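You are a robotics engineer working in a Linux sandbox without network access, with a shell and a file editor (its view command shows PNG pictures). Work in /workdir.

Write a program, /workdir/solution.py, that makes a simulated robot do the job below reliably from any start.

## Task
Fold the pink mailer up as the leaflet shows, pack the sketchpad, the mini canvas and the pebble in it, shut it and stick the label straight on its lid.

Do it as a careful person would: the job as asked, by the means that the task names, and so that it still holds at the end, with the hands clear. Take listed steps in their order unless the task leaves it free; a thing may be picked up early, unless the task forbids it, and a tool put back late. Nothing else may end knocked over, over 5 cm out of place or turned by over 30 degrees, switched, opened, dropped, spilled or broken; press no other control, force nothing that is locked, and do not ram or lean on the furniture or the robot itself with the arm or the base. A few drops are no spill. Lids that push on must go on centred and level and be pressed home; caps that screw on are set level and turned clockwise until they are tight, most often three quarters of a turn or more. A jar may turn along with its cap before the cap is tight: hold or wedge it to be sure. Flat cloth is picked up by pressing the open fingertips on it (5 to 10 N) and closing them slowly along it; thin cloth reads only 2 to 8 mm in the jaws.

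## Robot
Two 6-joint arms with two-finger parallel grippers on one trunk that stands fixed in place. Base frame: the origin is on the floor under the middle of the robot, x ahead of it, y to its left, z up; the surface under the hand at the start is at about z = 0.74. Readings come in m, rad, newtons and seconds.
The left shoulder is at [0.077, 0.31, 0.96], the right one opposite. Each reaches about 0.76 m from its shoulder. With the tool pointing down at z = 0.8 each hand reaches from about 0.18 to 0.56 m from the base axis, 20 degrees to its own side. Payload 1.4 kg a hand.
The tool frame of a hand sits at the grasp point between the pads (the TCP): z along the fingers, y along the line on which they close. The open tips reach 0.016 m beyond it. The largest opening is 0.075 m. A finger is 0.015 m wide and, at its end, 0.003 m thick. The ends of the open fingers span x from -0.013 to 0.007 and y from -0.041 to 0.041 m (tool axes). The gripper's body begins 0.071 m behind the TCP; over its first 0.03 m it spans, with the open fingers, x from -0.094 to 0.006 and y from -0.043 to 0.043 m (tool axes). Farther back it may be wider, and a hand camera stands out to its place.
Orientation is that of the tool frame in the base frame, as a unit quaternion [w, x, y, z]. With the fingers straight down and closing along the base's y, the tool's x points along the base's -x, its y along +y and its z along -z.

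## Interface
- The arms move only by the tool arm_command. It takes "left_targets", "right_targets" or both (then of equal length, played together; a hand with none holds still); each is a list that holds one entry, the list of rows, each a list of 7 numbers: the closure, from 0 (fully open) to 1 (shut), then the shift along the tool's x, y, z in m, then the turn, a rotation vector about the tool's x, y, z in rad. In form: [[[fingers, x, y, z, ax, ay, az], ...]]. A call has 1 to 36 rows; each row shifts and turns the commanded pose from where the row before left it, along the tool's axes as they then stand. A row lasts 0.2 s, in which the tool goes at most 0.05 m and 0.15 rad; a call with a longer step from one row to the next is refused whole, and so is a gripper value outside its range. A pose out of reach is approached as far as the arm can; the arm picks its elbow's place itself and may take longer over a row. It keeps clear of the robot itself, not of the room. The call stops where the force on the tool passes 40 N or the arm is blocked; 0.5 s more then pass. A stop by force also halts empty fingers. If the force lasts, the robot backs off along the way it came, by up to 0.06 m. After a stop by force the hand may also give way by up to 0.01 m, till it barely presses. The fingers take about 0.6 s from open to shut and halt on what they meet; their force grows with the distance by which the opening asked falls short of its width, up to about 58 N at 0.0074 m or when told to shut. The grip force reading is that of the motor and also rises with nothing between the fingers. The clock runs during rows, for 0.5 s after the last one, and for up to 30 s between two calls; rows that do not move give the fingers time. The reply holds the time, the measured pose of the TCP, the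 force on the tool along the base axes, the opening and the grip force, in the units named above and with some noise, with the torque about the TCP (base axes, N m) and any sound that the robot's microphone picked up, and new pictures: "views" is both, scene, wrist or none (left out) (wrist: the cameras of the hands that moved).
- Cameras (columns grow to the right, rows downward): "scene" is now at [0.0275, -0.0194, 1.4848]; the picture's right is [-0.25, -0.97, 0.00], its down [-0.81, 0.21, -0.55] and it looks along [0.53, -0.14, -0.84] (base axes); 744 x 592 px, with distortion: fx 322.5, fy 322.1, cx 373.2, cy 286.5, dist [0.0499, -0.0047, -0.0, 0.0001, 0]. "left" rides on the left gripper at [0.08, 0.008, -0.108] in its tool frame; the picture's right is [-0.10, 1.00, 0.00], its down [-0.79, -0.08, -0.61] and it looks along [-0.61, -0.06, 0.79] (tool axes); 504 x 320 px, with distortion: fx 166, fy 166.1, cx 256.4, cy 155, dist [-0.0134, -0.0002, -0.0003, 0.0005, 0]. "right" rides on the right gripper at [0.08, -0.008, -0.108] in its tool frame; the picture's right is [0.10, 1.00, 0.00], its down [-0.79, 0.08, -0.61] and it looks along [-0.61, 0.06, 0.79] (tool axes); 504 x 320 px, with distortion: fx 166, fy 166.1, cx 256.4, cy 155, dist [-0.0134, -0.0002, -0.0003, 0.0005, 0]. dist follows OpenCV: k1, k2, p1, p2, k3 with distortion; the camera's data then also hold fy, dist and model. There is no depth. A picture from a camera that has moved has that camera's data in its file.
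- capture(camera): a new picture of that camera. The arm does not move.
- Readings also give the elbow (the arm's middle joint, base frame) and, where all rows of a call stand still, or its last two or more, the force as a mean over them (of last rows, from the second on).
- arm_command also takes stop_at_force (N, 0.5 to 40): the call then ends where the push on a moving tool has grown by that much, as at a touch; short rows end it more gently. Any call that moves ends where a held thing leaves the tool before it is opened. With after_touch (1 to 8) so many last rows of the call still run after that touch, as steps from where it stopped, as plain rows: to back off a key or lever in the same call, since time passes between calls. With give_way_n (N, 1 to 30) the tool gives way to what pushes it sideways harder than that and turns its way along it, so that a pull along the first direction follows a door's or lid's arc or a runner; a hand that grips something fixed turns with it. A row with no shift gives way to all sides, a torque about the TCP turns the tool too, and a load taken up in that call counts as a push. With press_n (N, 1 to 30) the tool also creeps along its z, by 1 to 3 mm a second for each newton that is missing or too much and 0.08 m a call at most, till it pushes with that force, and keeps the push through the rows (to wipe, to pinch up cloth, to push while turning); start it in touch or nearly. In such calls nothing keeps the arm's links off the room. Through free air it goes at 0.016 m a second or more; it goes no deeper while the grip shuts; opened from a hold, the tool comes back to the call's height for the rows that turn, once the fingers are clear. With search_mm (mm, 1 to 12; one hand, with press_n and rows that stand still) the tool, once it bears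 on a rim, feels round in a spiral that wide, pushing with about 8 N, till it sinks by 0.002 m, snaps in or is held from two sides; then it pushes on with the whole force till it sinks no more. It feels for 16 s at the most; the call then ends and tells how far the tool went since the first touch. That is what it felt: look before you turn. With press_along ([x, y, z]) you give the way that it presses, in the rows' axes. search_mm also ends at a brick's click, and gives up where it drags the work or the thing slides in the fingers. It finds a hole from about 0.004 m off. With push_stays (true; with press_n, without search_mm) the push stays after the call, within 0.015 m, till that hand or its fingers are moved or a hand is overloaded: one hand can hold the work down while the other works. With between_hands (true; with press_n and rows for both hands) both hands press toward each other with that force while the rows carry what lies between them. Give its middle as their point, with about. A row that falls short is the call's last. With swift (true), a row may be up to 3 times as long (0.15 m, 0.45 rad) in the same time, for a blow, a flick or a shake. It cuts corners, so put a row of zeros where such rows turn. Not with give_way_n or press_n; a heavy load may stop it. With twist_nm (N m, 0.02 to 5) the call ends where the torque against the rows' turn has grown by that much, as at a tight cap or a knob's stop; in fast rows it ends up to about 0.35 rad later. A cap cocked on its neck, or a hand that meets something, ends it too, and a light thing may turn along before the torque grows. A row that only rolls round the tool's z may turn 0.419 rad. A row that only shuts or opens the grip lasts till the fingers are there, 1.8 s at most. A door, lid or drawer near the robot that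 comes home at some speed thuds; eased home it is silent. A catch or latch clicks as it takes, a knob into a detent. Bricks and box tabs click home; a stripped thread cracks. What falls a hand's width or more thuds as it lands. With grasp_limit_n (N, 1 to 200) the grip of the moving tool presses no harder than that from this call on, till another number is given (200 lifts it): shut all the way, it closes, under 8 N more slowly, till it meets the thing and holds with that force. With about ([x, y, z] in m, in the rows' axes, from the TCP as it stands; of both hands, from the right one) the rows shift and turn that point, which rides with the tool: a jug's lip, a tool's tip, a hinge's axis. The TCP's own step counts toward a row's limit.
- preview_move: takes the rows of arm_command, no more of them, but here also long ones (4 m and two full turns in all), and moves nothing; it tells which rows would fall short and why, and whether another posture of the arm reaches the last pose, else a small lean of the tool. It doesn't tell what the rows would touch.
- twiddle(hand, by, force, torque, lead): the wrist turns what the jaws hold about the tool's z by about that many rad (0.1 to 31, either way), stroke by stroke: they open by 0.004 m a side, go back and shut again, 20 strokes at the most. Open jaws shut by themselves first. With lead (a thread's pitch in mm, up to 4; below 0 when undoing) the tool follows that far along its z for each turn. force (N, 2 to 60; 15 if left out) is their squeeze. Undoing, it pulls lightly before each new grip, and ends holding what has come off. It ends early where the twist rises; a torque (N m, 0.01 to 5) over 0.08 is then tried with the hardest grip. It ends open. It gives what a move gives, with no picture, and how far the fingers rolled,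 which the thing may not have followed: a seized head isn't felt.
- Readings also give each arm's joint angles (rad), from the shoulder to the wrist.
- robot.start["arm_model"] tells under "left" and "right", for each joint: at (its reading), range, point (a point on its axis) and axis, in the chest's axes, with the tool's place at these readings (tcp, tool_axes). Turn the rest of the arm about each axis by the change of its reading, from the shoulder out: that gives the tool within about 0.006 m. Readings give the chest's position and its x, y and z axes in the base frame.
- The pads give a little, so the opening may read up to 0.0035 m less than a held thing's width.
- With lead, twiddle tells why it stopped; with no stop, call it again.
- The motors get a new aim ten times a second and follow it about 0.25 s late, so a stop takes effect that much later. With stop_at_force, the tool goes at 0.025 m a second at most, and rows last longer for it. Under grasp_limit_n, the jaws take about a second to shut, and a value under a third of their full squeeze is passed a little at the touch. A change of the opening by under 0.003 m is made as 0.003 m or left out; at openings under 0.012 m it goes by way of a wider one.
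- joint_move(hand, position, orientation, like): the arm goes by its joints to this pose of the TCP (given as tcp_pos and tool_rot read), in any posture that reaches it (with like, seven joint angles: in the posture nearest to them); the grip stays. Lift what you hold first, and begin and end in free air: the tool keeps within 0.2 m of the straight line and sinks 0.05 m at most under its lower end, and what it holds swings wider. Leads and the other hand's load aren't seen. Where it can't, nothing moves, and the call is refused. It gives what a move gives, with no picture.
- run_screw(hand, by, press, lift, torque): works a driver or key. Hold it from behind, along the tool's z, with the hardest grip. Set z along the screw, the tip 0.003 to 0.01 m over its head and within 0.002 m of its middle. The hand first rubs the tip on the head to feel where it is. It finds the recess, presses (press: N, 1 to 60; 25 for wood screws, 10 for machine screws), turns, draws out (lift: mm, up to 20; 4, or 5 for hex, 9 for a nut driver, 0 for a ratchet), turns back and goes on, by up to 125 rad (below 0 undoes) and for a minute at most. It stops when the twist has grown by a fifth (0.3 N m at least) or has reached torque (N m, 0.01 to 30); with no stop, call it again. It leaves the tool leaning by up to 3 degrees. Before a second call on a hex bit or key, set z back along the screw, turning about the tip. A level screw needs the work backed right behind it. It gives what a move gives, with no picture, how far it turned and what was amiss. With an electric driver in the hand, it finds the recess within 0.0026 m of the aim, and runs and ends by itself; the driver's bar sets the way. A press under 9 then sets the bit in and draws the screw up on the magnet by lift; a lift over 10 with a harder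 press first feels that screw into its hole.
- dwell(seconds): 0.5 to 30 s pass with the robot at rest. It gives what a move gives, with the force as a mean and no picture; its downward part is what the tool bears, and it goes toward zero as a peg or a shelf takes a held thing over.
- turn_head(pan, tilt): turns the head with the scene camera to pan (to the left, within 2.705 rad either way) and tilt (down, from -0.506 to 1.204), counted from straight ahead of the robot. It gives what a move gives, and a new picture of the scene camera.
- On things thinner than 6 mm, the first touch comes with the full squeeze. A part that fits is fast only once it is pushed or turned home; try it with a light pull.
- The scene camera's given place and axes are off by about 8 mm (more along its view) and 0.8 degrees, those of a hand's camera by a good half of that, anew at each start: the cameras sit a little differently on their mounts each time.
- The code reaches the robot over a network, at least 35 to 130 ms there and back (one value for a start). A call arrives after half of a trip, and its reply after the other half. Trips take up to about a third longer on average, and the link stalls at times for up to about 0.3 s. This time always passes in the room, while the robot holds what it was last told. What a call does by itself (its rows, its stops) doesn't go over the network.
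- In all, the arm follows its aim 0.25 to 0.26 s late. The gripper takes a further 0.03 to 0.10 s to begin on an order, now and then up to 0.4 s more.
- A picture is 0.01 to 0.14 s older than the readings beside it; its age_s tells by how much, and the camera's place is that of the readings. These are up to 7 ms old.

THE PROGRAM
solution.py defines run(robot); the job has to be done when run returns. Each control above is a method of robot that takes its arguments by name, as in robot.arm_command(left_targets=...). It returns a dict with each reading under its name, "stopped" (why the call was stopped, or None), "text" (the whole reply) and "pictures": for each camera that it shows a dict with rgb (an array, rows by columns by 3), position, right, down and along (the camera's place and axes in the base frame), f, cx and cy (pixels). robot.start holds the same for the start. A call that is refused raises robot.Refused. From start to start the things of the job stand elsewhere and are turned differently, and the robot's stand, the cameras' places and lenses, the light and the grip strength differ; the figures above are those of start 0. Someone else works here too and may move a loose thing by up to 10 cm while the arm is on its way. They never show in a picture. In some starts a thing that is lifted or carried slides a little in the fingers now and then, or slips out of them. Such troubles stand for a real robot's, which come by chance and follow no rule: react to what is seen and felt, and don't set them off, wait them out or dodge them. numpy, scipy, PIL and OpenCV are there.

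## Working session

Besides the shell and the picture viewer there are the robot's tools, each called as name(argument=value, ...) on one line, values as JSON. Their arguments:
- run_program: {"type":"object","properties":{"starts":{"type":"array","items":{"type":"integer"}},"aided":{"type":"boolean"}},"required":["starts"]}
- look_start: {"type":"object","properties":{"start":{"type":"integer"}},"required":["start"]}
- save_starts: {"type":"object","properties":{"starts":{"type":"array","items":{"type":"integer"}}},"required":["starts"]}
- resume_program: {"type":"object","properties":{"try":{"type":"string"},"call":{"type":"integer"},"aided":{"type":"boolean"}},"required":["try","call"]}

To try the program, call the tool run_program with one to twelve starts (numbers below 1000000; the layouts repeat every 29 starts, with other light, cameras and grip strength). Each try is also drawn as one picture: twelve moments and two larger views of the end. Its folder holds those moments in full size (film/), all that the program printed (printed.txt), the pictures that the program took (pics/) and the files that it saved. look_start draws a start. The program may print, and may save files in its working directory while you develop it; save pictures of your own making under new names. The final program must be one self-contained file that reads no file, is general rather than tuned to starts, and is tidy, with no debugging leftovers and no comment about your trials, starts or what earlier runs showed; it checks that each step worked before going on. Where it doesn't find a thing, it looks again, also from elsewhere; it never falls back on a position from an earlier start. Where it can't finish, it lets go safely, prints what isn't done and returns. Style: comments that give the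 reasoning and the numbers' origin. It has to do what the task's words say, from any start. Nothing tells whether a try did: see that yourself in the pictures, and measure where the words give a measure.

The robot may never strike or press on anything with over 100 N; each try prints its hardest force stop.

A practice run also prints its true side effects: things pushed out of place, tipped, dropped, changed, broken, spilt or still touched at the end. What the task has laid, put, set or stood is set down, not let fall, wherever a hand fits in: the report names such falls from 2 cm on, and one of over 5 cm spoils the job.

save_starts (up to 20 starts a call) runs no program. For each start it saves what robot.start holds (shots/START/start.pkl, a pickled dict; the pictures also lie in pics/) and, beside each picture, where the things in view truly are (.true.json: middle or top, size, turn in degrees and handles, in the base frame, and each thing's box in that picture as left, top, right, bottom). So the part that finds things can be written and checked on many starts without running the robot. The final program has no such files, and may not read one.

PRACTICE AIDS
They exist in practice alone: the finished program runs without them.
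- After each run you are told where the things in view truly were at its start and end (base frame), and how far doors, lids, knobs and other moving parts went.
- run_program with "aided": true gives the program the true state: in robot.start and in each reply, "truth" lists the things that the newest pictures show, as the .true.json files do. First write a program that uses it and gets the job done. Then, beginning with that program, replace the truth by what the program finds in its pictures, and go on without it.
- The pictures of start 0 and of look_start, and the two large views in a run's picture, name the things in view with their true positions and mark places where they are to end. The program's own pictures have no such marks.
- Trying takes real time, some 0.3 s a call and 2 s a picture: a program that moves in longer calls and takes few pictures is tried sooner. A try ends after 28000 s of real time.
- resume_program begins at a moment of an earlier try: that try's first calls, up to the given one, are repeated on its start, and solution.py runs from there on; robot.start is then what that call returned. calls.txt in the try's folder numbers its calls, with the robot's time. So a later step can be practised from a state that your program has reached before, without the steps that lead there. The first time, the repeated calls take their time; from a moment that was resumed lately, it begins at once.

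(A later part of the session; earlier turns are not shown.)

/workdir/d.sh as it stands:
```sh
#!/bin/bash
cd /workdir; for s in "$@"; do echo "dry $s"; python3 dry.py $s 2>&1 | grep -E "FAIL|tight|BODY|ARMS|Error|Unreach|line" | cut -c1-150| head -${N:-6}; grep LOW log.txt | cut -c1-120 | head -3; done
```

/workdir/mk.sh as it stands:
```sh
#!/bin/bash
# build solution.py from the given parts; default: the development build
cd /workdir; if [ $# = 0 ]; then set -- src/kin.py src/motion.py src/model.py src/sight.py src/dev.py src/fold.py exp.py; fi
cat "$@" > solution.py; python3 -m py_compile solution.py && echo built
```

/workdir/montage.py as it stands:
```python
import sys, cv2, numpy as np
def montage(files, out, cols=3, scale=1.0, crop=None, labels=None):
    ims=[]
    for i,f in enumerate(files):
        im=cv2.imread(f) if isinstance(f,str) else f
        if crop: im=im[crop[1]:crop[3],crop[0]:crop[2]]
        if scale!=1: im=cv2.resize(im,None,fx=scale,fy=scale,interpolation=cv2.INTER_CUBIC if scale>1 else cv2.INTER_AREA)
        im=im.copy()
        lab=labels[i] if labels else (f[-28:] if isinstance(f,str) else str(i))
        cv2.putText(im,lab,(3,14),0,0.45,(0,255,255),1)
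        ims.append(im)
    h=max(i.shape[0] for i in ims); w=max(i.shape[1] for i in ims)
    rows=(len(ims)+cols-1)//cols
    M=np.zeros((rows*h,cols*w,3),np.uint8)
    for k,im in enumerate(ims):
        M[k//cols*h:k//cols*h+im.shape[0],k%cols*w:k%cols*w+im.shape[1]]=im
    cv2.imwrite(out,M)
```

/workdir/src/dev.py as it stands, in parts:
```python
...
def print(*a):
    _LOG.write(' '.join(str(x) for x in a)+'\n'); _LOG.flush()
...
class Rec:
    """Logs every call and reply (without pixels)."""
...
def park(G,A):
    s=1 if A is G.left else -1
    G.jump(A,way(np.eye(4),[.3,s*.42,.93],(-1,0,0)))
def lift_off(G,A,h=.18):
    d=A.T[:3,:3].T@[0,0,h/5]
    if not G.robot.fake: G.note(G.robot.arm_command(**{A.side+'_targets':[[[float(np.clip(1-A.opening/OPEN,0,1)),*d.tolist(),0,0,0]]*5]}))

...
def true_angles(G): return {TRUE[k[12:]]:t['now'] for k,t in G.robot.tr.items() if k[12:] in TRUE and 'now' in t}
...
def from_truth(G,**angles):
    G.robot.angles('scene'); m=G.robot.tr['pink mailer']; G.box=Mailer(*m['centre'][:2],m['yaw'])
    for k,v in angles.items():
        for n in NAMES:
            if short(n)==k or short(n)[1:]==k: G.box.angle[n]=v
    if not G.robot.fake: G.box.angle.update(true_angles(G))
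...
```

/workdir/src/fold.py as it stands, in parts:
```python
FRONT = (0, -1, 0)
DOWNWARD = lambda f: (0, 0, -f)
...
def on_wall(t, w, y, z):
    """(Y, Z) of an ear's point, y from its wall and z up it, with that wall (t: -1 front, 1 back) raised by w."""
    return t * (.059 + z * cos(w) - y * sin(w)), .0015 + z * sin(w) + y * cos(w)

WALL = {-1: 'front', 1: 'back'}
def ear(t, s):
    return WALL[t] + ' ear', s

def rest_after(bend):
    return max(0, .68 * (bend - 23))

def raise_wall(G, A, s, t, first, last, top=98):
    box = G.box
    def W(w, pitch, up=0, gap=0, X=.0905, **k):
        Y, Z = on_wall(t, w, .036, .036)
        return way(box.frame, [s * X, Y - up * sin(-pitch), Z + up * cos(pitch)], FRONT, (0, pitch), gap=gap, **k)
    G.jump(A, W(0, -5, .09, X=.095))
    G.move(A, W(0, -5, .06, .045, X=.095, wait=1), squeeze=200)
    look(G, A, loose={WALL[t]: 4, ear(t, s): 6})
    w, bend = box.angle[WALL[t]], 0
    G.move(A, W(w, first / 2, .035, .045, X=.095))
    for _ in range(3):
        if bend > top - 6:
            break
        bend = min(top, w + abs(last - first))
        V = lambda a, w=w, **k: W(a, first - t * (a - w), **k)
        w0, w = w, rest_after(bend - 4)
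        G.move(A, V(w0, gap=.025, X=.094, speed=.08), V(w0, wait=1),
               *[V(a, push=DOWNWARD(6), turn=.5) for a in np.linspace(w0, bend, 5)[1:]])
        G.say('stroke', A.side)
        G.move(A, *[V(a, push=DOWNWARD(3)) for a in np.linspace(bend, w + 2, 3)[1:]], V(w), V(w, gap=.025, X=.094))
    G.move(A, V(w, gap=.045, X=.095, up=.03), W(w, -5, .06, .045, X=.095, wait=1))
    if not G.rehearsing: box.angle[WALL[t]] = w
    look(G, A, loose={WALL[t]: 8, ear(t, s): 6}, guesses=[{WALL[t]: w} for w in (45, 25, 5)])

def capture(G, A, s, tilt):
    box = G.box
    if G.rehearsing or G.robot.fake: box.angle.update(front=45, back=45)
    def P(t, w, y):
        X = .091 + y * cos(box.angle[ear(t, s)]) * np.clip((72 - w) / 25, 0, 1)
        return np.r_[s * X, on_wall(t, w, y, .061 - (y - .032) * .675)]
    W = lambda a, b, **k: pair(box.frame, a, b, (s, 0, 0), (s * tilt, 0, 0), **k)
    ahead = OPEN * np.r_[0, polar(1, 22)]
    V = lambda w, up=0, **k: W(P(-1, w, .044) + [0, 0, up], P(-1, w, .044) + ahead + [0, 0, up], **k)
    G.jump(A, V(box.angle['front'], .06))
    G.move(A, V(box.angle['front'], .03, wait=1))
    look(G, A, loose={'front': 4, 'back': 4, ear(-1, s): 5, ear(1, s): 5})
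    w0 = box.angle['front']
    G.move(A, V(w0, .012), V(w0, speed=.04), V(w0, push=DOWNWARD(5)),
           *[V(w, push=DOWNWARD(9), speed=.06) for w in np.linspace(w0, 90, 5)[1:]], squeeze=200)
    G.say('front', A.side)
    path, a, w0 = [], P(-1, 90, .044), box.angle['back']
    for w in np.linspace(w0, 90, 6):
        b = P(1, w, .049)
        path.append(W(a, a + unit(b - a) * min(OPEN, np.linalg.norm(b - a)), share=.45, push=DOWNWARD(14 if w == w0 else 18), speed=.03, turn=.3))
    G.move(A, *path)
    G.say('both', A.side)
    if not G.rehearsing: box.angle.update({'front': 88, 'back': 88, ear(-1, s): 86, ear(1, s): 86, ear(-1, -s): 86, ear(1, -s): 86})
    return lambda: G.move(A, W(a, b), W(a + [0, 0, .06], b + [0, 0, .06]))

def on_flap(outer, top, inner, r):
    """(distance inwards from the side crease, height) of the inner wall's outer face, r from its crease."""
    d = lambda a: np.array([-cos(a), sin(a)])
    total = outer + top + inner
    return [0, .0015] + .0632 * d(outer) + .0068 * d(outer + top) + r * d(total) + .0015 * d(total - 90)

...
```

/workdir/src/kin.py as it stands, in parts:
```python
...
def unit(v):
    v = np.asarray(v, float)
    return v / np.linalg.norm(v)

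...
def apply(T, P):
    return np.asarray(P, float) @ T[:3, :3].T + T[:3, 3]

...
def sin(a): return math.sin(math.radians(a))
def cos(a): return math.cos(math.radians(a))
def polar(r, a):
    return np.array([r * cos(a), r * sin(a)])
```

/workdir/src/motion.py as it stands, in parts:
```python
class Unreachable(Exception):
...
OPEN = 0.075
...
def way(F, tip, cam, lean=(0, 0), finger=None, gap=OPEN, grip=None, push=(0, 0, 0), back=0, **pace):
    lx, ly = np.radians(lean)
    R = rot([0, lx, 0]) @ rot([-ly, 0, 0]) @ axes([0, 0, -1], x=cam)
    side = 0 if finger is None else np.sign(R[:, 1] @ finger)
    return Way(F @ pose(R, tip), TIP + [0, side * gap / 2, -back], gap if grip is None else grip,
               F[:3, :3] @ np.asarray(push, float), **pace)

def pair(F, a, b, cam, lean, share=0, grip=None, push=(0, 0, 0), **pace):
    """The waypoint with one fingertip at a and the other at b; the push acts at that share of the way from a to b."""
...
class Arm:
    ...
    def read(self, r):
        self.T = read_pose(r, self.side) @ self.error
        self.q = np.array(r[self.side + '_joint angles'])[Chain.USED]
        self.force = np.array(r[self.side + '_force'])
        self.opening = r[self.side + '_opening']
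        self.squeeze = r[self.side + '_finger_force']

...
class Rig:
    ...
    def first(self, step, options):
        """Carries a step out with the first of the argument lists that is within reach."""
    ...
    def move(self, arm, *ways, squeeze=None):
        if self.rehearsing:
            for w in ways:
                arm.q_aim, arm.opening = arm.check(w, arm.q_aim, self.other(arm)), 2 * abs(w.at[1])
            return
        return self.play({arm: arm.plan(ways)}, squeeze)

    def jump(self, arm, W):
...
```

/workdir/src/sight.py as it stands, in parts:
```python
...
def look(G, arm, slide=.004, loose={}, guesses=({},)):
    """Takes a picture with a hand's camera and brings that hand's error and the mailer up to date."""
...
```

View /workdir/m1.png

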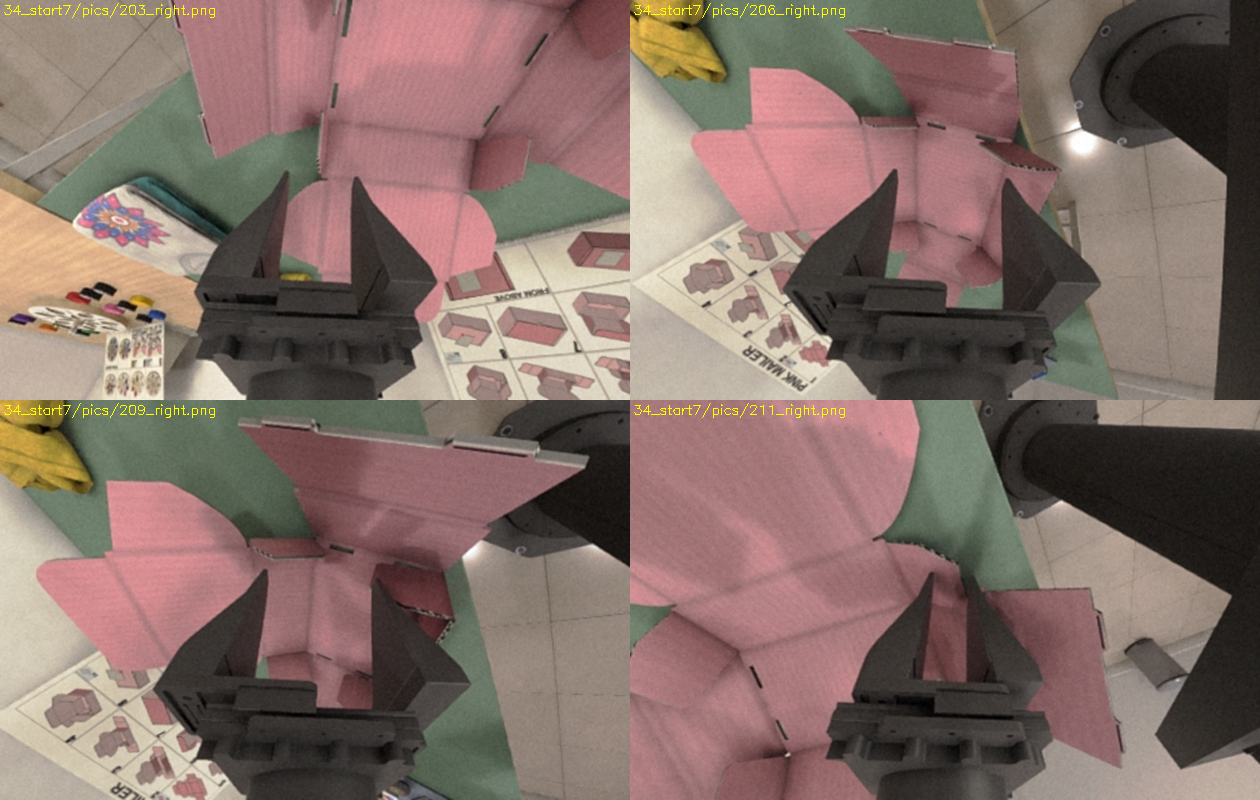

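```bash
cd /workdir
grep -hE "(RWT|LWT)=([2-9]|[1-9][0-9])" runs/02[2-9]*/log.txt | cut -c1-140 | head -40; grep -lE "(RWT|LWT)=([2-9]|[1-9][0-9])" runs/0*/log.txt
```

```text
lift RIW=42 RWT=4 m=[410 -208 742]/-80.0/0
lift RIW=54 RWT=3 m=[411 -202 742]/-80.0/0
grip RIW=56 RWT=4 m=[411 -201 742]/-80.0/0
over RIW=96 RWT=43 m=[411 -201 742]/-80.0/0 [0 5 -17]
REST RIW=56 RWT=15 m=[411 -201 742]/-80.0/0
lift RFE=2 RIW=54 RWT=15 m=[412 -200 742]/-81.0/0
grip RIW=50 RWT=15 m=[412 -195 742]/-81.0/0
over RIW=50 RWT=15 m=[412 -196 742]/-81.0/0 [-9 -6 2]
REST RFE=2 RIW=50 RWT=15 m=[411 -205 742]/-79.0/0
lift RIW=53 RWT=4 m=[430 -146 742]/-77.0/0
over RIW=96 RWT=41 m=[428 -144 742]/-77.0/0 [4 -14 -7]
REST RIW=53 RWT=15 m=[428 -144 742]/-77.0/0
lift RFE=4 RIW=53 RWT=15 m=[429 -144 742]/-77.0/0
grip RFE=30 RIW=53 ROW=1 RWT=15 m=[428 -140 742]/-77.0/0
over FW=1 RFE=120 RIW=52 RWT=15 m=[428 -140 742]/-77.0/0 [197 -7 19]
REST RFE=73 RIW=52 RWT=15 m=[427 -138 742]/-77.0/0
hook LBE=79 LIW=33 LOW=95 LWT=7 RBE=78 RFE=78 m=[427 -138 741]/-70.0/0
hook LBE=79 LFE=77 LIW=21 LOW=44 LWT=1 RIW=29 ROW=97 RWT=6 m=[426 -137 741]/-70.0/0
level FW=17 LBE=111 LFE=111 LIW=45 LOW=110 LWT=12 RFE=55 RIW=19 ROW=37 RWT=1 m=[459 -106 741]/-73.0/0
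down FW=17 LBE=89 LFE=89 LIW=144 LOW=89 LWT=21 RFE=55 RIW=19 ROW=37 RWT=1 m=[459 -106 742]/-74.0/0
shut FW=17 LBE=89 LFE=89 LIW=125 LOW=89 LWT=54 RFE=55 RIW=19 ROW=37 RWT=1 m=[460 -106 742]/-74.0/0
 FW=17 LBE=89 LFE=89 LIW=125 LOW=89 LWT=54 RFE=55 RIW=19 ROW=37 RWT=1 m=[460 -105 742]/-74.0/0
runs/005_start7/log.txt
runs/025_start0/log.txt
runs/026_start0/log.txt
runs/026_start7/log.txt
runs/028_start7/log.txt
runs/029_start7/log.txt
runs/030_start7/log.txt
```

```bash
cd /workdir
python3 - <<'E'
s=open('src/fold.py').read()
a=s.index('def capture('); b=s.index('def on_flap(')
new='''def chamfer(box, s, t, w, y):
    X = .0925 + y * cos(box.angle[ear(t, s)]) * np.clip((92 - w) / 25, 0, 1)
    return np.r_[s * X, on_wall(t, w, y, .061 - (y - .032) * .675)]

def landed(G, A, slack=.006):
    """Whether the hand rests on something, rather than having sunk by the push asked of it."""
    return G.rehearsing or G.robot.fake or apply(A.T, A.aim.at)[2] > A.aim.tip[2, 3] - slack

def capture(G, A, s, t, tilt, both=True):
    box = G.box
    W = lambda a, b, **k: pair(box.frame, a, b, (s, 0, 0), (s * tilt, 0, 0), **k)
    def V(w, up=0, **k):
        a = chamfer(box, s, t, w, .047) + [0, 0, up]
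        b = a + [0, -t * OPEN, 0]
        b[0], b[2] = chamfer(box, s, -t, 0, .047)[0], max(a[2] + .008, .079 + up)
        return W(a, a + OPEN * unit(b - a), **k)
    G.jump(A, V(box.angle[WALL[t]], .06))
    G.move(A, V(box.angle[WALL[t]], .03, wait=1))
    look(G, A, loose={'front': 4, 'back': 4, ear(-1, s): 4, ear(1, s): 4})
    w0 = box.angle[WALL[t]]
    G.move(A, V(w0, .012), V(w0, speed=.04), V(w0, push=DOWNWARD(5)),
           *[V(w, push=DOWNWARD(10), speed=.06) for w in np.linspace(w0, 92, 5)[1:]], squeeze=200)
    G.say('one', A.side)
    if not landed(G, A):
        raise Unreachable('missed')
    if not both:
        G.move(A, *[V(w, push=DOWNWARD(5), speed=.08) for w in np.linspace(92, 46, 4)[1:]], V(46, .03))
        if not G.rehearsing: box.angle[WALL[t]] = 46
        return
    a, w0 = chamfer(box, s, t, 92, .047), box.angle[WALL[-t]]
    y = min(np.arange(.040, .054, .001), key=lambda y: abs(np.linalg.norm(chamfer(box, s, -t, w0, y) - a) - OPEN))
    def U(w, press):
        b = chamfer(box, s, -t, w, y)
        return W(a, a + unit(b - a) * min(OPEN, np.linalg.norm(b - a)), share=.5 * np.clip((w - w0 + 15) / 45, 0, 1), push=DOWNWARD(press), speed=.03, turn=.3)
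    G.move(A, U(w0, 12), U(w0 + 10, 16))
    G.say('land %.3f' % y, A.side)
    G.move(A, *[U(w, 18) for w in np.linspace(w0 + 10, 92, 5)[1:]])
    G.say('both', A.side)
    if not landed(G, A):
        raise Unreachable('missed')
    if not G.rehearsing: box.angle.update({'front': 90, 'back': 90, ear(-1, s): 86, ear(1, s): 86, ear(-1, -s): 86, ear(1, -s): 86})
    b = chamfer(box, s, -t, 92, y)
    return lambda: G.move(A, W(a, b), W(a + [0, 0, .06], b + [0, 0, .06]))

'''
open('src/fold.py','w').write(s[:a]+new+s[b:])
s=open('src/dev.py').read()
s=s.replace("def lift_off","""def guarded(f):
    def run(robot):
        try: f(robot)
        except Unreachable as e: print('STOP',e)
        print('real %.0f'%(time.time()-_T0))
    return run
def lift_off""")
open('src/dev.py','w').write(s)
E
cat > exp.py <<'E'
@guarded
def run(robot):
    robot=Rec(robot); G=Rig(robot); L,R=G.arms
    if robot.fake: park(G,L)
    from_truth(G,fe=78,be=78,o=42,i=20,t=1,front=35,back=38)
    G.first(capture,[(R,1,-1,p,False) for p in (0,10,-10,20)])
    let=G.first(capture,[(R,1,1,p) for p in (15,10,20,0)]); G.say('','scene')
    if not robot.fake and min(true_angles(G)['front'],true_angles(G)['back'])<80: return
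    let2=G.first(roll_side,[(L,-1,-.012,p) for p in (-18,-25,-32)]); G.say('','scene')
    let2(); G.say('off','left'); 
E
./mk.sh; MAILER=.399,-.123,-126 timeout 200 ./d.sh 7; grep -v '^ \.' log.txt | cut -c1-150 | grep -v 'm=\['; sed -n 160,166p runs/034_start7/calls.txt | cut -c1-100
```

```text
built
dry 7
capture ['right', 1, -1, 0, False]
capture ['right', 1, 1, 15]
  no [-1, -0.012, -18] left hand: [0.519 0.069 0.907]
roll_side ['left', -1, -0.012, -25]
real 1
160 330.7 s capture
161 333.3 s arm_command
162 334.9 s arm_command
163 335.0 s capture
164 336.8 s joint_move
165 338.0 s arm_command
166 338.1 s capture
```

resume_program(try="034_start7", call=163, aided=true)

```text
start 7: the program ran to its end; ended at 341 s after 6 calls; force stops 0; side effects: none; picture: runs/035_start7/film.png
truly, at the start (base frame, m): pink mailer middle [0.429, -0.146, 0.741], turned -77.0 degrees; sketchpad middle [0.447, 0.382, 0.754], turned -40.0 degrees; pink mailer inside top [0.433, -0.145, 0.743], turned -77.0 degrees; mini canvas middle [0.537, 0.363, 0.754], turned -124.0 degrees; pebble middle [0.487, 0.3, 0.755], turned 52.0 degrees; label middle [0.614, 0.251, 0.821], turned -128.0 degrees; pink mailer left front ear middle [0.316, -0.053, 0.741], turned to -0.0 degrees (shut 90.0, open 0.0); pink mailer left wall top middle [0.394, 0.01, 0.741], turned to 0.0 degrees (shut 90.0, open 0.0); pink mailer left inner wall middle [0.386, 0.043, 0.741], turned to 0.0 degrees (shut 90.0, open 0.0); pink mailer left outer wall middle [0.401, -0.024, 0.741], turned to -0.0 degrees (shut 90.0, open 0.0); pink mailer front wall middle [0.341, -0.166, 0.741], turned to 0.0 degrees (shut 90.0, open 0.0); pink mailer left back ear middle [0.49, -0.013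, 0.741], turned to 0.0 degrees (shut 90.0, open 0.0); pink mailer back wall middle [0.518, -0.126, 0.741], turned to -0.0 degrees (shut 90.0, open 0.0); pink mailer right front ear middle [0.368, -0.279, 0.741], turned to -0.0 degrees (shut 90.0, open 0.0); pink mailer left lid wing middle [0.581, -0.003, 0.741], turned to 0.0 degrees (shut 90.0, open 0.0); pink mailer right outer wall middle [0.457, -0.268, 0.741], turned to -0.0 degrees (shut 90.0, open 0.0)
truly, at the end (base frame, m): pink mailer middle [0.469, -0.129, 0.745], turned -128.0 degrees; sketchpad middle [0.447, 0.382, 0.754], turned -40.0 degrees; pink mailer inside top [0.472, -0.132, 0.746], turned -128.0 degrees; mini canvas middle [0.537, 0.363, 0.754], turned -124.0 degrees; pebble middle [0.487, 0.3, 0.755], turned 52.0 degrees; label middle [0.614, 0.251, 0.821], turned -128.0 degrees; pink mailer right front ear middle [0.353, -0.168, 0.785], turned to 63.5 degrees (shut 90.0, open 0.0); pink mailer right wall top middle [0.381, -0.247, 0.784], turned to 0.2 degrees (shut 90.0, open 0.0); pink mailer right inner wall middle [0.37, -0.264, 0.811], turned to 18.4 degrees (shut 90.0, open 0.0); pink mailer right outer wall middle [0.397, -0.224, 0.763], turned to 36.1 degrees (shut 90.0, open 0.0); pink mailer right back ear middle [0.468, -0.247, 0.779], turned to 79.5 degrees (shut 90.0, open 0.0); pink mailer front wall middle [0.403, -0.078, 0.768], turned to 35.6 degrees (shut 90.0, open 0.0); pink mailer back wall middle [0.537, -0.181, 0.758], turned to 34.8 degrees (shut 90.0, open 0.0); pink mailer right lid wing middle [0.533, -0.311, 0.805], turned to 0.2 degrees (shut 90.0, open 0.0); pink mailer left front ear middle [0.475, -0.012, 0.787], turned to 76.5 degrees (shut 90.0, open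 0.0); pink mailer lid middle [0.597, -0.228, 0.805], turned to -0.1 degrees (shut 90.0, open 0.0)
truly, parts that move: pink mailer left front ear turns from 90 (shut) to 0 (open) degrees: -0 at the start, -0 to 77.4 on the way, 76.5 at the end; pink mailer left wall top turns from 90 (shut) to 0 (open) degrees: 0 at the start, 0 to 1.3 on the way, 0.9 at the end; pink mailer left inner wall turns from 90 (shut) to 0 (open) degrees: 0 at the start, 0 to 21.3 on the way, 21 at the end; pink mailer left outer wall turns from 90 (shut) to 0 (open) degrees: -0 at the start, -0 to 44.1 on the way, 39.7 at the end; pink mailer front wall turns from 90 (shut) to 0 (open) degrees: 0 at the start, 0 to 75.6 on the way, 35.6 at the end; pink mailer left back ear turns from 90 (shut) to 0 (open) degrees: 0 at the start, 0 to 87.4 on the way, 79.7 at the end; pink mailer back wall turns from 90 (shut) to 0 (open) degrees: -0 at the start, -0.1 to 91.5 on the way, 34.8 at the end; pink mailer right front ear turns from 90 (shut) to 0 (open) degrees: -0 at the start, -0 to 90.5 on the way, 63.5 at the end
```

```bash
cd /workdir; cut -c1-130 $(ls -d runs/*|tail -1)/log.txt; r=$(ls -d runs/*|tail -1); ls $r/pics | grep png; python3 -c "
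from montage import montage
import glob
montage(['$r/look004.jpg',sorted(glob.glob('$r/pics/*.png'))[-1]],'m1.png',2,1)"
```

```text
capture ['right', 1, -1, 0, False]
 .2 r [99 -37 132] e [-2 -0 -2] [-0 0 -0] F [1 -0 0] g45.0/0  
 .3 r [102 -74 97] e [1 -0 -2] [0 -0 -0] F [1 -1 -1] g75.0/0  
look4 r  253/88 dm[-0 -1 -0] E[-1 0 -0][-1 -1 -1] front=35(35) back=38(38) Rfe=79(80) Rbe=79(80)
 .5 r [140 -78 36] e [8 -12 -15] [-3 -1 -1] F [1 -0 0] g75.0/0  
one BW=35 FW=36 LFE=76 RBE=80 RFE=63 RIW=18 ROW=36 m=[469 -129 746]/-128.0/4
STOP missed
real 83
205_right.png
206_scene.png
209_right.png
211_right.png
```

View /workdir/m1.png

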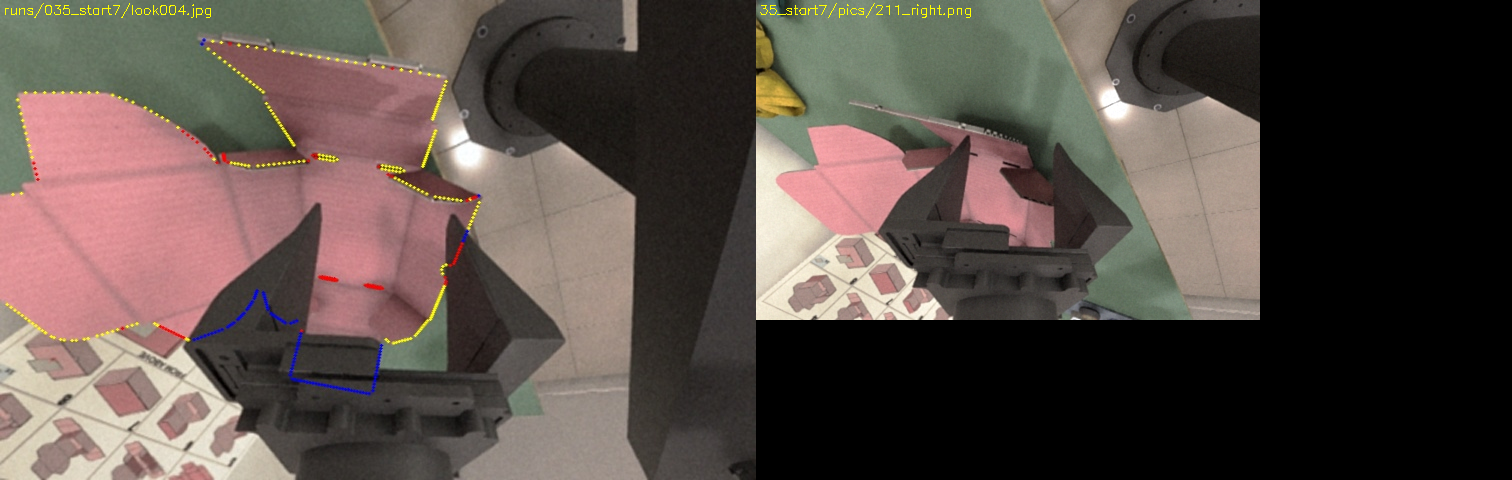

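```bash
cd /workdir
python3 - <<'E'
s=open('src/fold.py').read()
a=s.index('def raise_wall('); b=s.index('def on_flap(')
new='''def on_ear(box, s, t, w, pitch, up=0, gap=0, **k):
    """The waypoint for a grip on an ear, whose wall stands at w; open jaws come in a little farther out, where the ear rests."""
    Y, Z = on_wall(t, w, .036, .036)
    X = .0905 + (.004 if gap else 0)
    return way(box.frame, [s * X, Y + up * sin(pitch), Z + up * cos(pitch)], FRONT, (0, pitch), gap=gap, **k)

def raise_wall(G, A, s, t, first, last, top=98, keep=False):
    box = G.box
    W = lambda *a, **k: on_ear(box, s, t, *a, **k)
    w = box.angle[WALL[t]]
    G.jump(A, W(w, -5, .09, .045))
    G.move(A, W(w, -5, .06, .045, wait=1), squeeze=200)
    look(G, A, loose={WALL[t]: 4, ear(t, s): 6})
    w = box.angle[WALL[t]]
    G.move(A, W(w, first / 2, .035, .045))
    for k in range(3):
        bend = min(top, w + abs(last - first))
        V = lambda a, w=w, **k: W(a, first - t * (a - w), **k)
        w0, w = w, rest_after(bend - 4) - 7 * (t > 0)
        G.move(A, V(w0, gap=.025, speed=.08), V(w0, wait=1),
               *[V(a, push=DOWNWARD(6), turn=.5) for a in np.linspace(w0, bend, 5)[1:]])
        G.say('stroke', A.side)
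        done = bend > top - 6 or k == 2
        if done and keep:
            if not G.rehearsing: box.angle[WALL[t]] = 91
            return lambda: G.move(A, V(bend - 4), V(bend - 4, gap=.025), V(bend - 4, gap=.03, up=.05), W(90, -25, .1, .03))
        G.move(A, *[V(a, push=DOWNWARD(3)) for a in np.linspace(bend, w + 2, 3)[1:]], V(w), V(w, gap=.025))
        if done:
            break
    G.move(A, V(w, gap=.045, up=.03), W(w, -5, .06, .045, wait=1))
    if not G.rehearsing: box.angle[WALL[t]] = w
    look(G, A, loose={WALL[t]: 8, ear(t, s): 6}, guesses=[{WALL[t]: w} for w in (45, 25, 5)])

def hold_ear(G, A, s, pitch):
    W = lambda w, *a, **k: on_ear(G.box, s, 1, w, pitch + 90 - w, *a, **k)
    G.jump(A, W(90, .12, .045))
    G.move(A, W(90, .07, .045, wait=1), squeeze=200)
    look(G, A, loose={'front': 3, 'back': 3, ear(1, s): 5, ('outer', s): 4})
    G.move(A, W(90, .03, .03), W(90, 0, .025, speed=.08), W(90, wait=1), W(95, push=DOWNWARD(8)))
    return lambda: G.move(A, W(91), W(91, 0, .025), W(91, .09, .03))

def chamfer(box, s, t, w, y):
    X = .0925 + y * cos(box.angle[ear(t, s)]) * np.clip((92 - w) / 25, 0, 1)
    return np.r_[s * X, on_wall(t, w, y, min(.061, .061 - (y - .032) * .675))]

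def landed(G, A, slack=.006):
    """Whether the hand rests on something, rather than having sunk by the push asked of it."""
    return G.rehearsing or G.robot.fake or apply(A.T, A.aim.at)[2] > A.aim.tip[2, 3] - slack

def capture(G, A, s, tilt):
    box = G.box
    W = lambda a, b, **k: pair(box.frame, a, b, (s, 0, 0), (s * tilt, 0, 0), **k)
    a, b = chamfer(box, s, -1, 92, .049), chamfer(box, s, 1, 92, .026) + [s * .001, 0, 0]
    gap = np.linalg.norm(b - a)
    def V(w, up=0, **k):
        p = chamfer(box, s, -1, w, .049) + [0, 0, up]
        return W(p, p + gap * np.r_[0, polar(1, np.interp(w, (45, 90), (5, 24)))], **k)
    G.jump(A, V(box.angle['front'], .06))
    G.move(A, V(box.angle['front'], .03, wait=1), squeeze=200)
    look(G, A, loose={'front': 4, 'back': 3, ear(-1, s): 4, ear(1, s): 4})
    w0 = box.angle['front']
    G.move(A, V(w0, .012), V(w0, speed=.04), V(w0 + 4, push=DOWNWARD(5), speed=.03),
           *[V(w, push=DOWNWARD(10), speed=.06) for w in np.linspace(w0, 92, 5)[1:]])
    G.say('one', A.side)
    if not landed(G, A):
        raise Unreachable('missed')
    G.move(A, W(a, b, share=.2, push=DOWNWARD(14), turn=.3), W(a, b, share=.45, push=DOWNWARD(20)))
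    G.say('both', A.side)
    if not G.rehearsing: box.angle.update({'front': 90, 'back': 90, ear(-1, s): 86, ear(1, s): 86, ear(-1, -s): 86, ear(1, -s): 86})
    return lambda: G.move(A, W(a, b), W(a + [0, 0, .06], b + [0, 0, .06]))

'''
open('src/fold.py','w').write(s[:a]+new+s[b:])
E
cat > exp.py <<'E'
@guarded
def run(robot):
    robot=Rec(robot); G=Rig(robot); L,R=G.arms
    if robot.fake: park(G,L)
    from_truth(G,fe=78,be=78,o=42,i=20,t=1,front=35,back=38)
    letR=G.first(raise_wall,[(R,1,1,p,-42,98,True) for p in (25,20,15)])
    letL=G.first(hold_ear,[(L,-1,p) for p in (-33,-38,-43)]); letR(); G.say('handed','left')
    let=G.first(capture,[(R,1,p) for p in (0,10,-10,20)])
    letL(); G.say('alone','left','right')
    if not robot.fake and min(true_angles(G)['front'],true_angles(G)['back'])<80: return
    let2=G.first(roll_side,[(L,-1,-.012,p) for p in (-18,-25,-32)]); G.say('','scene')
    let2(); G.say('off','left'); 
E
./mk.sh; MAILER=.399,-.123,-126 timeout 200 ./d.sh 7; grep -v '^ \.' log.txt | cut -c1-150 | grep -v 'm=\['
```

```text
built
dry 7
12 r tcp [ 0.33  -0.199  0.79 ] q [ 0.6   0.41  2.21  0.43  1.9  -0.35] wrist [ 0.31 -0.13  1.02]  ARMS 0.011
13 r tcp [ 0.319 -0.195  0.776] q [ 0.53  0.46  2.16  0.49  1.71 -0.38] wrist [ 0.33 -0.14  1.01]  ARMS 0.010
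14 l tcp [ 0.422 -0.024  0.867] q [0.74 0.54 1.66 0.36 1.64 0.1 ] wrist [0.35 0.04 1.09]  ARMS 0.014
raise_wall ['right', 1, 1, 25, -42, 98, True]
hold_ear ['left', -1, -33]
capture ['right', 1, 0]
  no [-1, -0.012, -18] left hand: [0.519 0.069 0.907]
  no [-1, -0.012, -25] other arm
  no [-1, -0.012, -32] other arm
STOP roll_side: other arm
real 1
```

```bash
cd /workdir; sed -i 's/for p in (0,10,-10,20)/for p in (12,20)/' exp.py; ./mk.sh; MAILER=.399,-.123,-126 timeout 200 ./d.sh 7; grep -v '^ \.' log.txt | cut -c1-150 | grep -v 'm=\['
```

```text
built
dry 7
raise_wall ['right', 1, 1, 25, -42, 98, True]
hold_ear ['left', -1, -33]
capture ['right', 1, 12]
  no [-1, -0.012, -18] left hand: [0.519 0.069 0.907]
roll_side ['left', -1, -0.012, -25]
real 1
```

resume_program(try="034_start7", call=163, aided=true)

```text
start 7: the program ran to its end; ended at 356 s after 18 calls; force stops 0; side effects: mailer left back ear is still touched; mailer right front ear is still touched; picture: runs/036_start7/film.png
truly, at the start (base frame, m): pink mailer middle [0.429, -0.146, 0.741], turned -77.0 degrees; sketchpad middle [0.447, 0.382, 0.754], turned -40.0 degrees; pink mailer inside top [0.433, -0.145, 0.743], turned -77.0 degrees; mini canvas middle [0.537, 0.363, 0.754], turned -124.0 degrees; pebble middle [0.487, 0.3, 0.755], turned 52.0 degrees; label middle [0.614, 0.251, 0.821], turned -128.0 degrees; pink mailer left front ear middle [0.316, -0.053, 0.741], turned to -0.0 degrees (shut 90.0, open 0.0); pink mailer left wall top middle [0.394, 0.01, 0.741], turned to 0.0 degrees (shut 90.0, open 0.0); pink mailer left inner wall middle [0.386, 0.043, 0.741], turned to 0.0 degrees (shut 90.0, open 0.0); pink mailer left outer wall middle [0.401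, -0.024, 0.741], turned to -0.0 degrees (shut 90.0, open 0.0); pink mailer front wall middle [0.341, -0.166, 0.741], turned to 0.0 degrees (shut 90.0, open 0.0); pink mailer left back ear middle [0.49, -0.013, 0.741], turned to 0.0 degrees (shut 90.0, open 0.0); pink mailer back wall middle [0.518, -0.126, 0.741], turned to -0.0 degrees (shut 90.0, open 0.0); pink mailer right front ear middle [0.368, -0.279, 0.741], turned to -0.0 degrees (shut 90.0, open 0.0); pink mailer left lid wing middle [0.581, -0.003, 0.741], turned to 0.0 degrees (shut 90.0, open 0.0); pink mailer right outer wall middle [0.457, -0.268, 0.741], turned to -0.0 degrees (shut 90.0, open 0.0)
truly, at the end (base frame, m): pink mailer middle [0.403, -0.123, 0.741], turned -127.0 degrees; sketchpad middle [0.447, 0.382, 0.754], turned -40.0 degrees; pink mailer inside top [0.406, -0.126, 0.743], turned -127.0 degrees; label middle [0.614, 0.251, 0.821], turned -128.0 degrees; pink mailer right wall top middle [0.317, -0.238, 0.786], turned to 0.9 degrees (shut 90.0, open 0.0); pink mailer left back ear middle [0.482, -0.07, 0.771], turned to 88.9 degrees (shut 90.0, open 0.0); pink mailer right outer wall middle [0.333, -0.217, 0.763], turned to 41.6 degrees (shut 90.0, open 0.0); pink mailer left outer wall middle [0.474, -0.029, 0.761], turned to 38.9 degrees (shut 90.0, open 0.0); pink mailer right inner wall middle [0.307, -0.252, 0.815], turned to 18.9 degrees (shut 90.0, open 0.0); pink mailer right back ear middle [0.374, -0.215, 0.771], turned to 88.1 degrees (shut 90.0, open 0.0); pink mailer left wall top middle [0.49, -0.007, 0.783], turned to 0.8 degrees (shut 90.0, open 0.0); pink mailer right front ear middle [0.3, -0.16, 0.781], turned to 86.4 degrees (shut 90.0, open 0.0); pink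 mailer left front ear middle [0.412, -0.01, 0.781], turned to 76.7 degrees (shut 90.0, open 0.0); pink mailer left inner wall middle [0.501, 0.007, 0.812], turned to 20.6 degrees (shut 90.0, open 0.0); pink mailer left lid wing middle [0.511, -0.072, 0.863], turned to -0.2 degrees (shut 90.0, open 0.0); pink mailer right lid wing middle [0.385, -0.241, 0.863], turned to -1.0 degrees (shut 90.0, open 0.0)
truly, parts that move: pink mailer left front ear turns from 90 (shut) to 0 (open) degrees: -0 at the start, -0 to 76.7 on the way, 76.7 at the end; pink mailer left wall top turns from 90 (shut) to 0 (open) degrees: 0 at the start, 0 to 0.8 on the way, 0.8 at the end; pink mailer left inner wall turns from 90 (shut) to 0 (open) degrees: 0 at the start, 0 to 20.6 on the way, 20.6 at the end; pink mailer left outer wall turns from 90 (shut) to 0 (open) degrees: -0 at the start, -0 to 38.9 on the way, 38.9 at the end; pink mailer front wall turns from 90 (shut) to 0 (open) degrees: 0 at the start, 0 to 34.8 on the way, 34.8 at the end; pink mailer left back ear turns from 90 (shut) to 0 (open) degrees: 0 at the start, 0 to 89.8 on the way, 88.9 at the end; pink mailer back wall turns from 90 (shut) to 0 (open) degrees: -0 at the start, -0 to 92.3 on the way, 92.3 at the end; pink mailer right front ear turns from 90 (shut) to 0 (open) degrees: -0 at the start, -0 to 86.6 on the way, 86.4 at the end
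```

```bash
cd /workdir; cut -c1-130 $(ls -d runs/*|tail -1)/log.txt; r=$(ls -d runs/*|tail -1); python3 -c "
from montage import montage
import glob
montage([sorted(glob.glob('$r/look*.jpg'))[-1],sorted(glob.glob('$r/pics/*.png'))[-1]],'m1.png',2,1)"
```

```text
raise_wall ['right', 1, 1, 25, -42, 98, True]
 .2 r [95 55 136] e [1 -2 -5] [-0 -1 -0] F [-1 -1 -1] g45.0/0  
 .3 r [95 59 111] e [0 -1 -0] [-0 -0 -0] F [-1 -0 -0] g45.0/0  
look4 r  206/76 dm[-0 0 -0] E[-1 -0 -0][-1 1 -1] back=37(38) Rbe=80(80)
 .5 r [95 72 87] e [0 -1 1] [0 0 0] F [1 -1 0] g45.0/0  
 .6 r [91 18 38] e [-2 -1 6] [0 0 0] F [2 -2 16] g1.9/56  
stroke BW=92 FW=35 LBE=88 RBE=89 RFE=80 RIW=19 ROW=42 RWT=1 m=[400 -121 741]/-127.0/0
hold_ear ['left', -1, -33]
 .8 l [-91 -45 141] e [1 -2 3] [-0 -0 -0] F [-0 -0 -0] g0.0/43  
 .9 l [-92 -16 97] e [0 -0 1] [-0 0 -0] F [0 -1 0] g45.2/0  
look10 l  164/124 dm[-2 -4 0] E[5 5 5][-0 3 -1] front=36 back=92 Lbe=78 Lo=39 Rbe=80(89)
 .11 l [-82 19 43] e [3 1 8] [0 -0 -1] F [1 1 12] g1.9/56  
 .12 r [98 -24 131] e [-1 -2 3] [-0 0 0] F [1 -1 -1] g30.0/0  
handed BW=92 LBE=89 LFE=77 LIW=21 LOW=39 LWT=1 RFE=80 RIW=19 RLW=-1 m=[403 -123 742]/-127.0/0
capture ['right', 1, 12]
 .14 r [107 -51 132] e [1 2 -0] [0 -0 -0] F [-1 -0 -0] g30.0/0  
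 .15 r [108 -74 98] e [2 -1 -2] [-0 -0 0] F [-0 -1 -0] g41.0/0  
look16 r  189/98 dm[-2 -2 -0] E[-0 0 -1][-1 -1 -1] front=34 back=91(92) Lbe=78(89) Rfe=79(80) Rbe=80
 .17 r [114 -21 37] e [18 -12 -13] [-3 -3 -0] F [1 1 6] g40.7/0  
one LBE=89 LFE=77 LIW=21 LOW=39 LWT=1 RBE=88 RFE=86 RIW=19 ROW=42 RWT=1 m=[403 -123 741]/-127.0/0
STOP missed
real 31
```

View /workdir/m1.png

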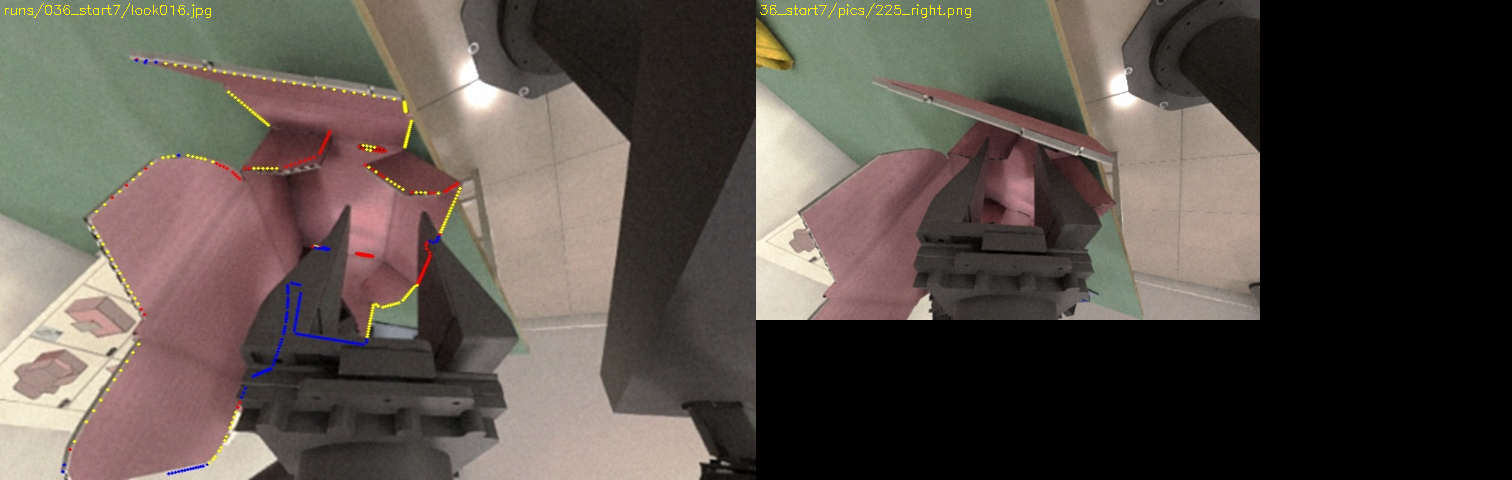

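```bash
cd /workdir
python3 - <<'E'
s=open('src/fold.py').read()
a=s.index('def chamfer('); b=s.index('def on_flap(')
new='''def ear_top(box, s, t, w, y=.024):
    return np.r_[s * (.0905 + y * cos(box.angle[ear(t, s)]) * np.interp(w, (70, 92), (1, .4))), on_wall(t, w, y, .061)]

def landed(G, A, slack=.006):
    """Whether the hand rests on something, rather than having sunk by the push asked of it."""
    return G.rehearsing or G.robot.fake or apply(A.T, A.aim.at)[2] > A.aim.tip[2, 3] - slack

def capture(G, A, s, tilt):
    box = G.box
    W = lambda a, b, **k: pair(box.frame, a, b, (s, 0, 0), (s * tilt, 0, 0), **k)
    gap = np.linalg.norm(ear_top(box, s, 1, 92) - ear_top(box, s, -1, 92))
    def V(w, off=0, press=0, up=0, **k):
        radial, onward = np.r_[0, polar(1, 180 - w - 21)], np.r_[0, polar(1, 90 - w - 21)]
        p = ear_top(box, s, -1, w) + off * radial + [0, 0, up]
        return W(p, p + gap * np.r_[0, polar(1, 8)], push=onward * max(0, w - w0) * .08 - press * radial, **k)
    w0 = box.angle['front']
    G.jump(A, V(w0, .012, up=.06))
    G.move(A, V(w0, .012, up=.025, wait=1), squeeze=200)
    look(G, A, loose={'front': 4, 'back': 3, ear(-1, s): 4, ear(1, s): 4})
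    w0 = box.angle['front']
    G.move(A, V(w0, .012), V(w0, speed=.04), V(w0, press=4, speed=.03), V(w0 + 15, press=7, speed=.05))
    G.say('start', A.side)
    G.move(A, *[V(w, press=8, speed=.06) for w in np.linspace(w0 + 15, 92, 4)[1:]])
    G.say('one', A.side)
    if not landed(G, A):
        raise Unreachable('missed')
    a, b = ear_top(box, s, -1, 92), ear_top(box, s, 1, 92)
    G.move(A, W(a, b, share=.2, push=(0, 2, -14), turn=.3), W(a, b, share=.5, push=DOWNWARD(20), grip=gap - .005))
    G.say('both', A.side)
    if not G.rehearsing: box.angle.update({'front': 90, 'back': 90, ear(-1, s): 86, ear(1, s): 86, ear(-1, -s): 86, ear(1, -s): 86})
    return lambda: G.move(A, W(a, b), W(a + [0, 0, .06], b + [0, 0, .06]))

'''
s=s[:a]+new+s[b:]
s=s.replace("if not G.rehearsing: box.angle[WALL[t]] = 91\n","if not G.rehearsing: box.angle.update({WALL[t]: 91, ear(t, -1): 88, ear(t, 1): 88})\n")
s=s.replace("W(95, push=DOWNWARD(8)))","W(95, push=DOWNWARD(12)))")
open('src/fold.py','w').write(s)
E
sed -i 's/for p in (12,20)/for p in (0,6,12)/' exp.py; ./mk.sh; MAILER=.399,-.123,-126 timeout 200 ./d.sh 7; grep -v '^ \.' log.txt | cut -c1-150 | grep -v 'm=\['
```

```text
built
dry 7
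raise_wall ['right', 1, 1, 25, -42, 98, True]
hold_ear ['left', -1, -33]
  no [1, 0] other arm
capture ['right', 1, 6]
  no [-1, -0.012, -18] left hand: [0.519 0.069 0.907]
roll_side ['left', -1, -0.012, -25]
real 1
```

resume_program(try="034_start7", call=163, aided=true)

```text
start 7: the program ran to its end; ended at 361 s after 25 calls; force stops 0; side effects: mailer right front ear is still touched; mailer right back ear is still touched; mailer flap is still touched; picture: runs/037_start7/film.png
truly, at the start (base frame, m): pink mailer middle [0.429, -0.146, 0.741], turned -77.0 degrees; sketchpad middle [0.447, 0.382, 0.754], turned -40.0 degrees; pink mailer inside top [0.433, -0.145, 0.743], turned -77.0 degrees; mini canvas middle [0.537, 0.363, 0.754], turned -124.0 degrees; pebble middle [0.487, 0.3, 0.755], turned 52.0 degrees; label middle [0.614, 0.251, 0.821], turned -128.0 degrees; pink mailer left front ear middle [0.316, -0.053, 0.741], turned to -0.0 degrees (shut 90.0, open 0.0); pink mailer left wall top middle [0.394, 0.01, 0.741], turned to 0.0 degrees (shut 90.0, open 0.0); pink mailer left inner wall middle [0.386, 0.043, 0.741], turned to 0.0 degrees (shut 90.0, open 0.0); pink mailer left outer wall middle [0.401, -0.024, 0.741], turned to -0.0 degrees (shut 90.0, open 0.0); pink mailer front wall middle [0.341, -0.166, 0.741], turned to 0.0 degrees (shut 90.0, open 0.0); pink mailer left back ear middle [0.49, -0.013, 0.741], turned to 0.0 degrees (shut 90.0, open 0.0); pink mailer back wall middle [0.518, -0.126, 0.741], turned to -0.0 degrees (shut 90.0, open 0.0); pink mailer right front ear middle [0.368, -0.279, 0.741], turned to -0.0 degrees (shut 90.0, open 0.0); pink mailer left lid wing middle [0.581, -0.003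, 0.741], turned to 0.0 degrees (shut 90.0, open 0.0); pink mailer right outer wall middle [0.457, -0.268, 0.741], turned to -0.0 degrees (shut 90.0, open 0.0)
truly, at the end (base frame, m): pink mailer middle [0.406, -0.124, 0.741], turned -128.0 degrees; pink mailer inside top [0.409, -0.127, 0.743], turned -128.0 degrees; pebble middle [0.487, 0.3, 0.755], turned 52.0 degrees; label middle [0.614, 0.251, 0.821], turned -128.0 degrees; pink mailer right front ear middle [0.325, -0.176, 0.771], turned to 88.0 degrees (shut 90.0, open 0.0); pink mailer right wall top middle [0.317, -0.237, 0.785], turned to 0.9 degrees (shut 90.0, open 0.0); pink mailer right outer wall middle [0.333, -0.216, 0.762], turned to 41.3 degrees (shut 90.0, open 0.0); pink mailer right back ear middle [0.375, -0.216, 0.771], turned to 87.8 degrees (shut 90.0, open 0.0); pink mailer right inner wall middle [0.307, -0.251, 0.815], turned to 18.8 degrees (shut 90.0, open 0.0); pink mailer right lid wing middle [0.388, -0.244, 0.863], turned to -1.4 degrees (shut 90.0, open 0.0); pink mailer left inner wall middle [0.507, 0.004, 0.812], turned to 20.6 degrees (shut 90.0, open 0.0); pink mailer left front ear middle [0.437, -0.033, 0.771], turned to 87.7 degrees (shut 90.0, open 0.0); pink mailer left lid wing middle [0.518, -0.078, 0.863], turned to -0.8 degrees (shut 90.0, open 0.0); pink mailer left wall top middle [0.495, -0.01, 0.783], turned to 0.8 degrees (shut 90.0, open 0.0); pink mailer left outer wall middle [0.479, -0.031, 0.761], turned to 38.6 degrees (shut 90.0, open 0.0); pink mailer left back ear middle [0.487, -0.072, 0.771], turned to 86.8 degrees (shut 90.0, open 0.0)
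truly, parts that move: pink mailer left front ear turns from 90 (shut) to 0 (open) degrees: -0 at the start, -0 to 88 on the way, 87.7 at the end; pink mailer left wall top turns from 90 (shut) to 0 (open) degrees: 0 at the start, 0 to 0.8 on the way, 0.8 at the end; pink mailer left inner wall turns from 90 (shut) to 0 (open) degrees: 0 at the start, 0 to 20.6 on the way, 20.6 at the end; pink mailer left outer wall turns from 90 (shut) to 0 (open) degrees: -0 at the start, -0 to 38.9 on the way, 38.6 at the end; pink mailer front wall turns from 90 (shut) to 0 (open) degrees: 0 at the start, 0 to 34.8 on the way, 34.8 at the end; pink mailer left back ear turns from 90 (shut) to 0 (open) degrees: 0 at the start, 0 to 90.7 on the way, 86.8 at the end; pink mailer back wall turns from 90 (shut) to 0 (open) degrees: -0 at the start, -0 to 92.3 on the way, 92.3 at the end; pink mailer right front ear turns from 90 (shut) to 0 (open) degrees: -0 at the start, -0 to 88.1 on the way, 88 at the end
```

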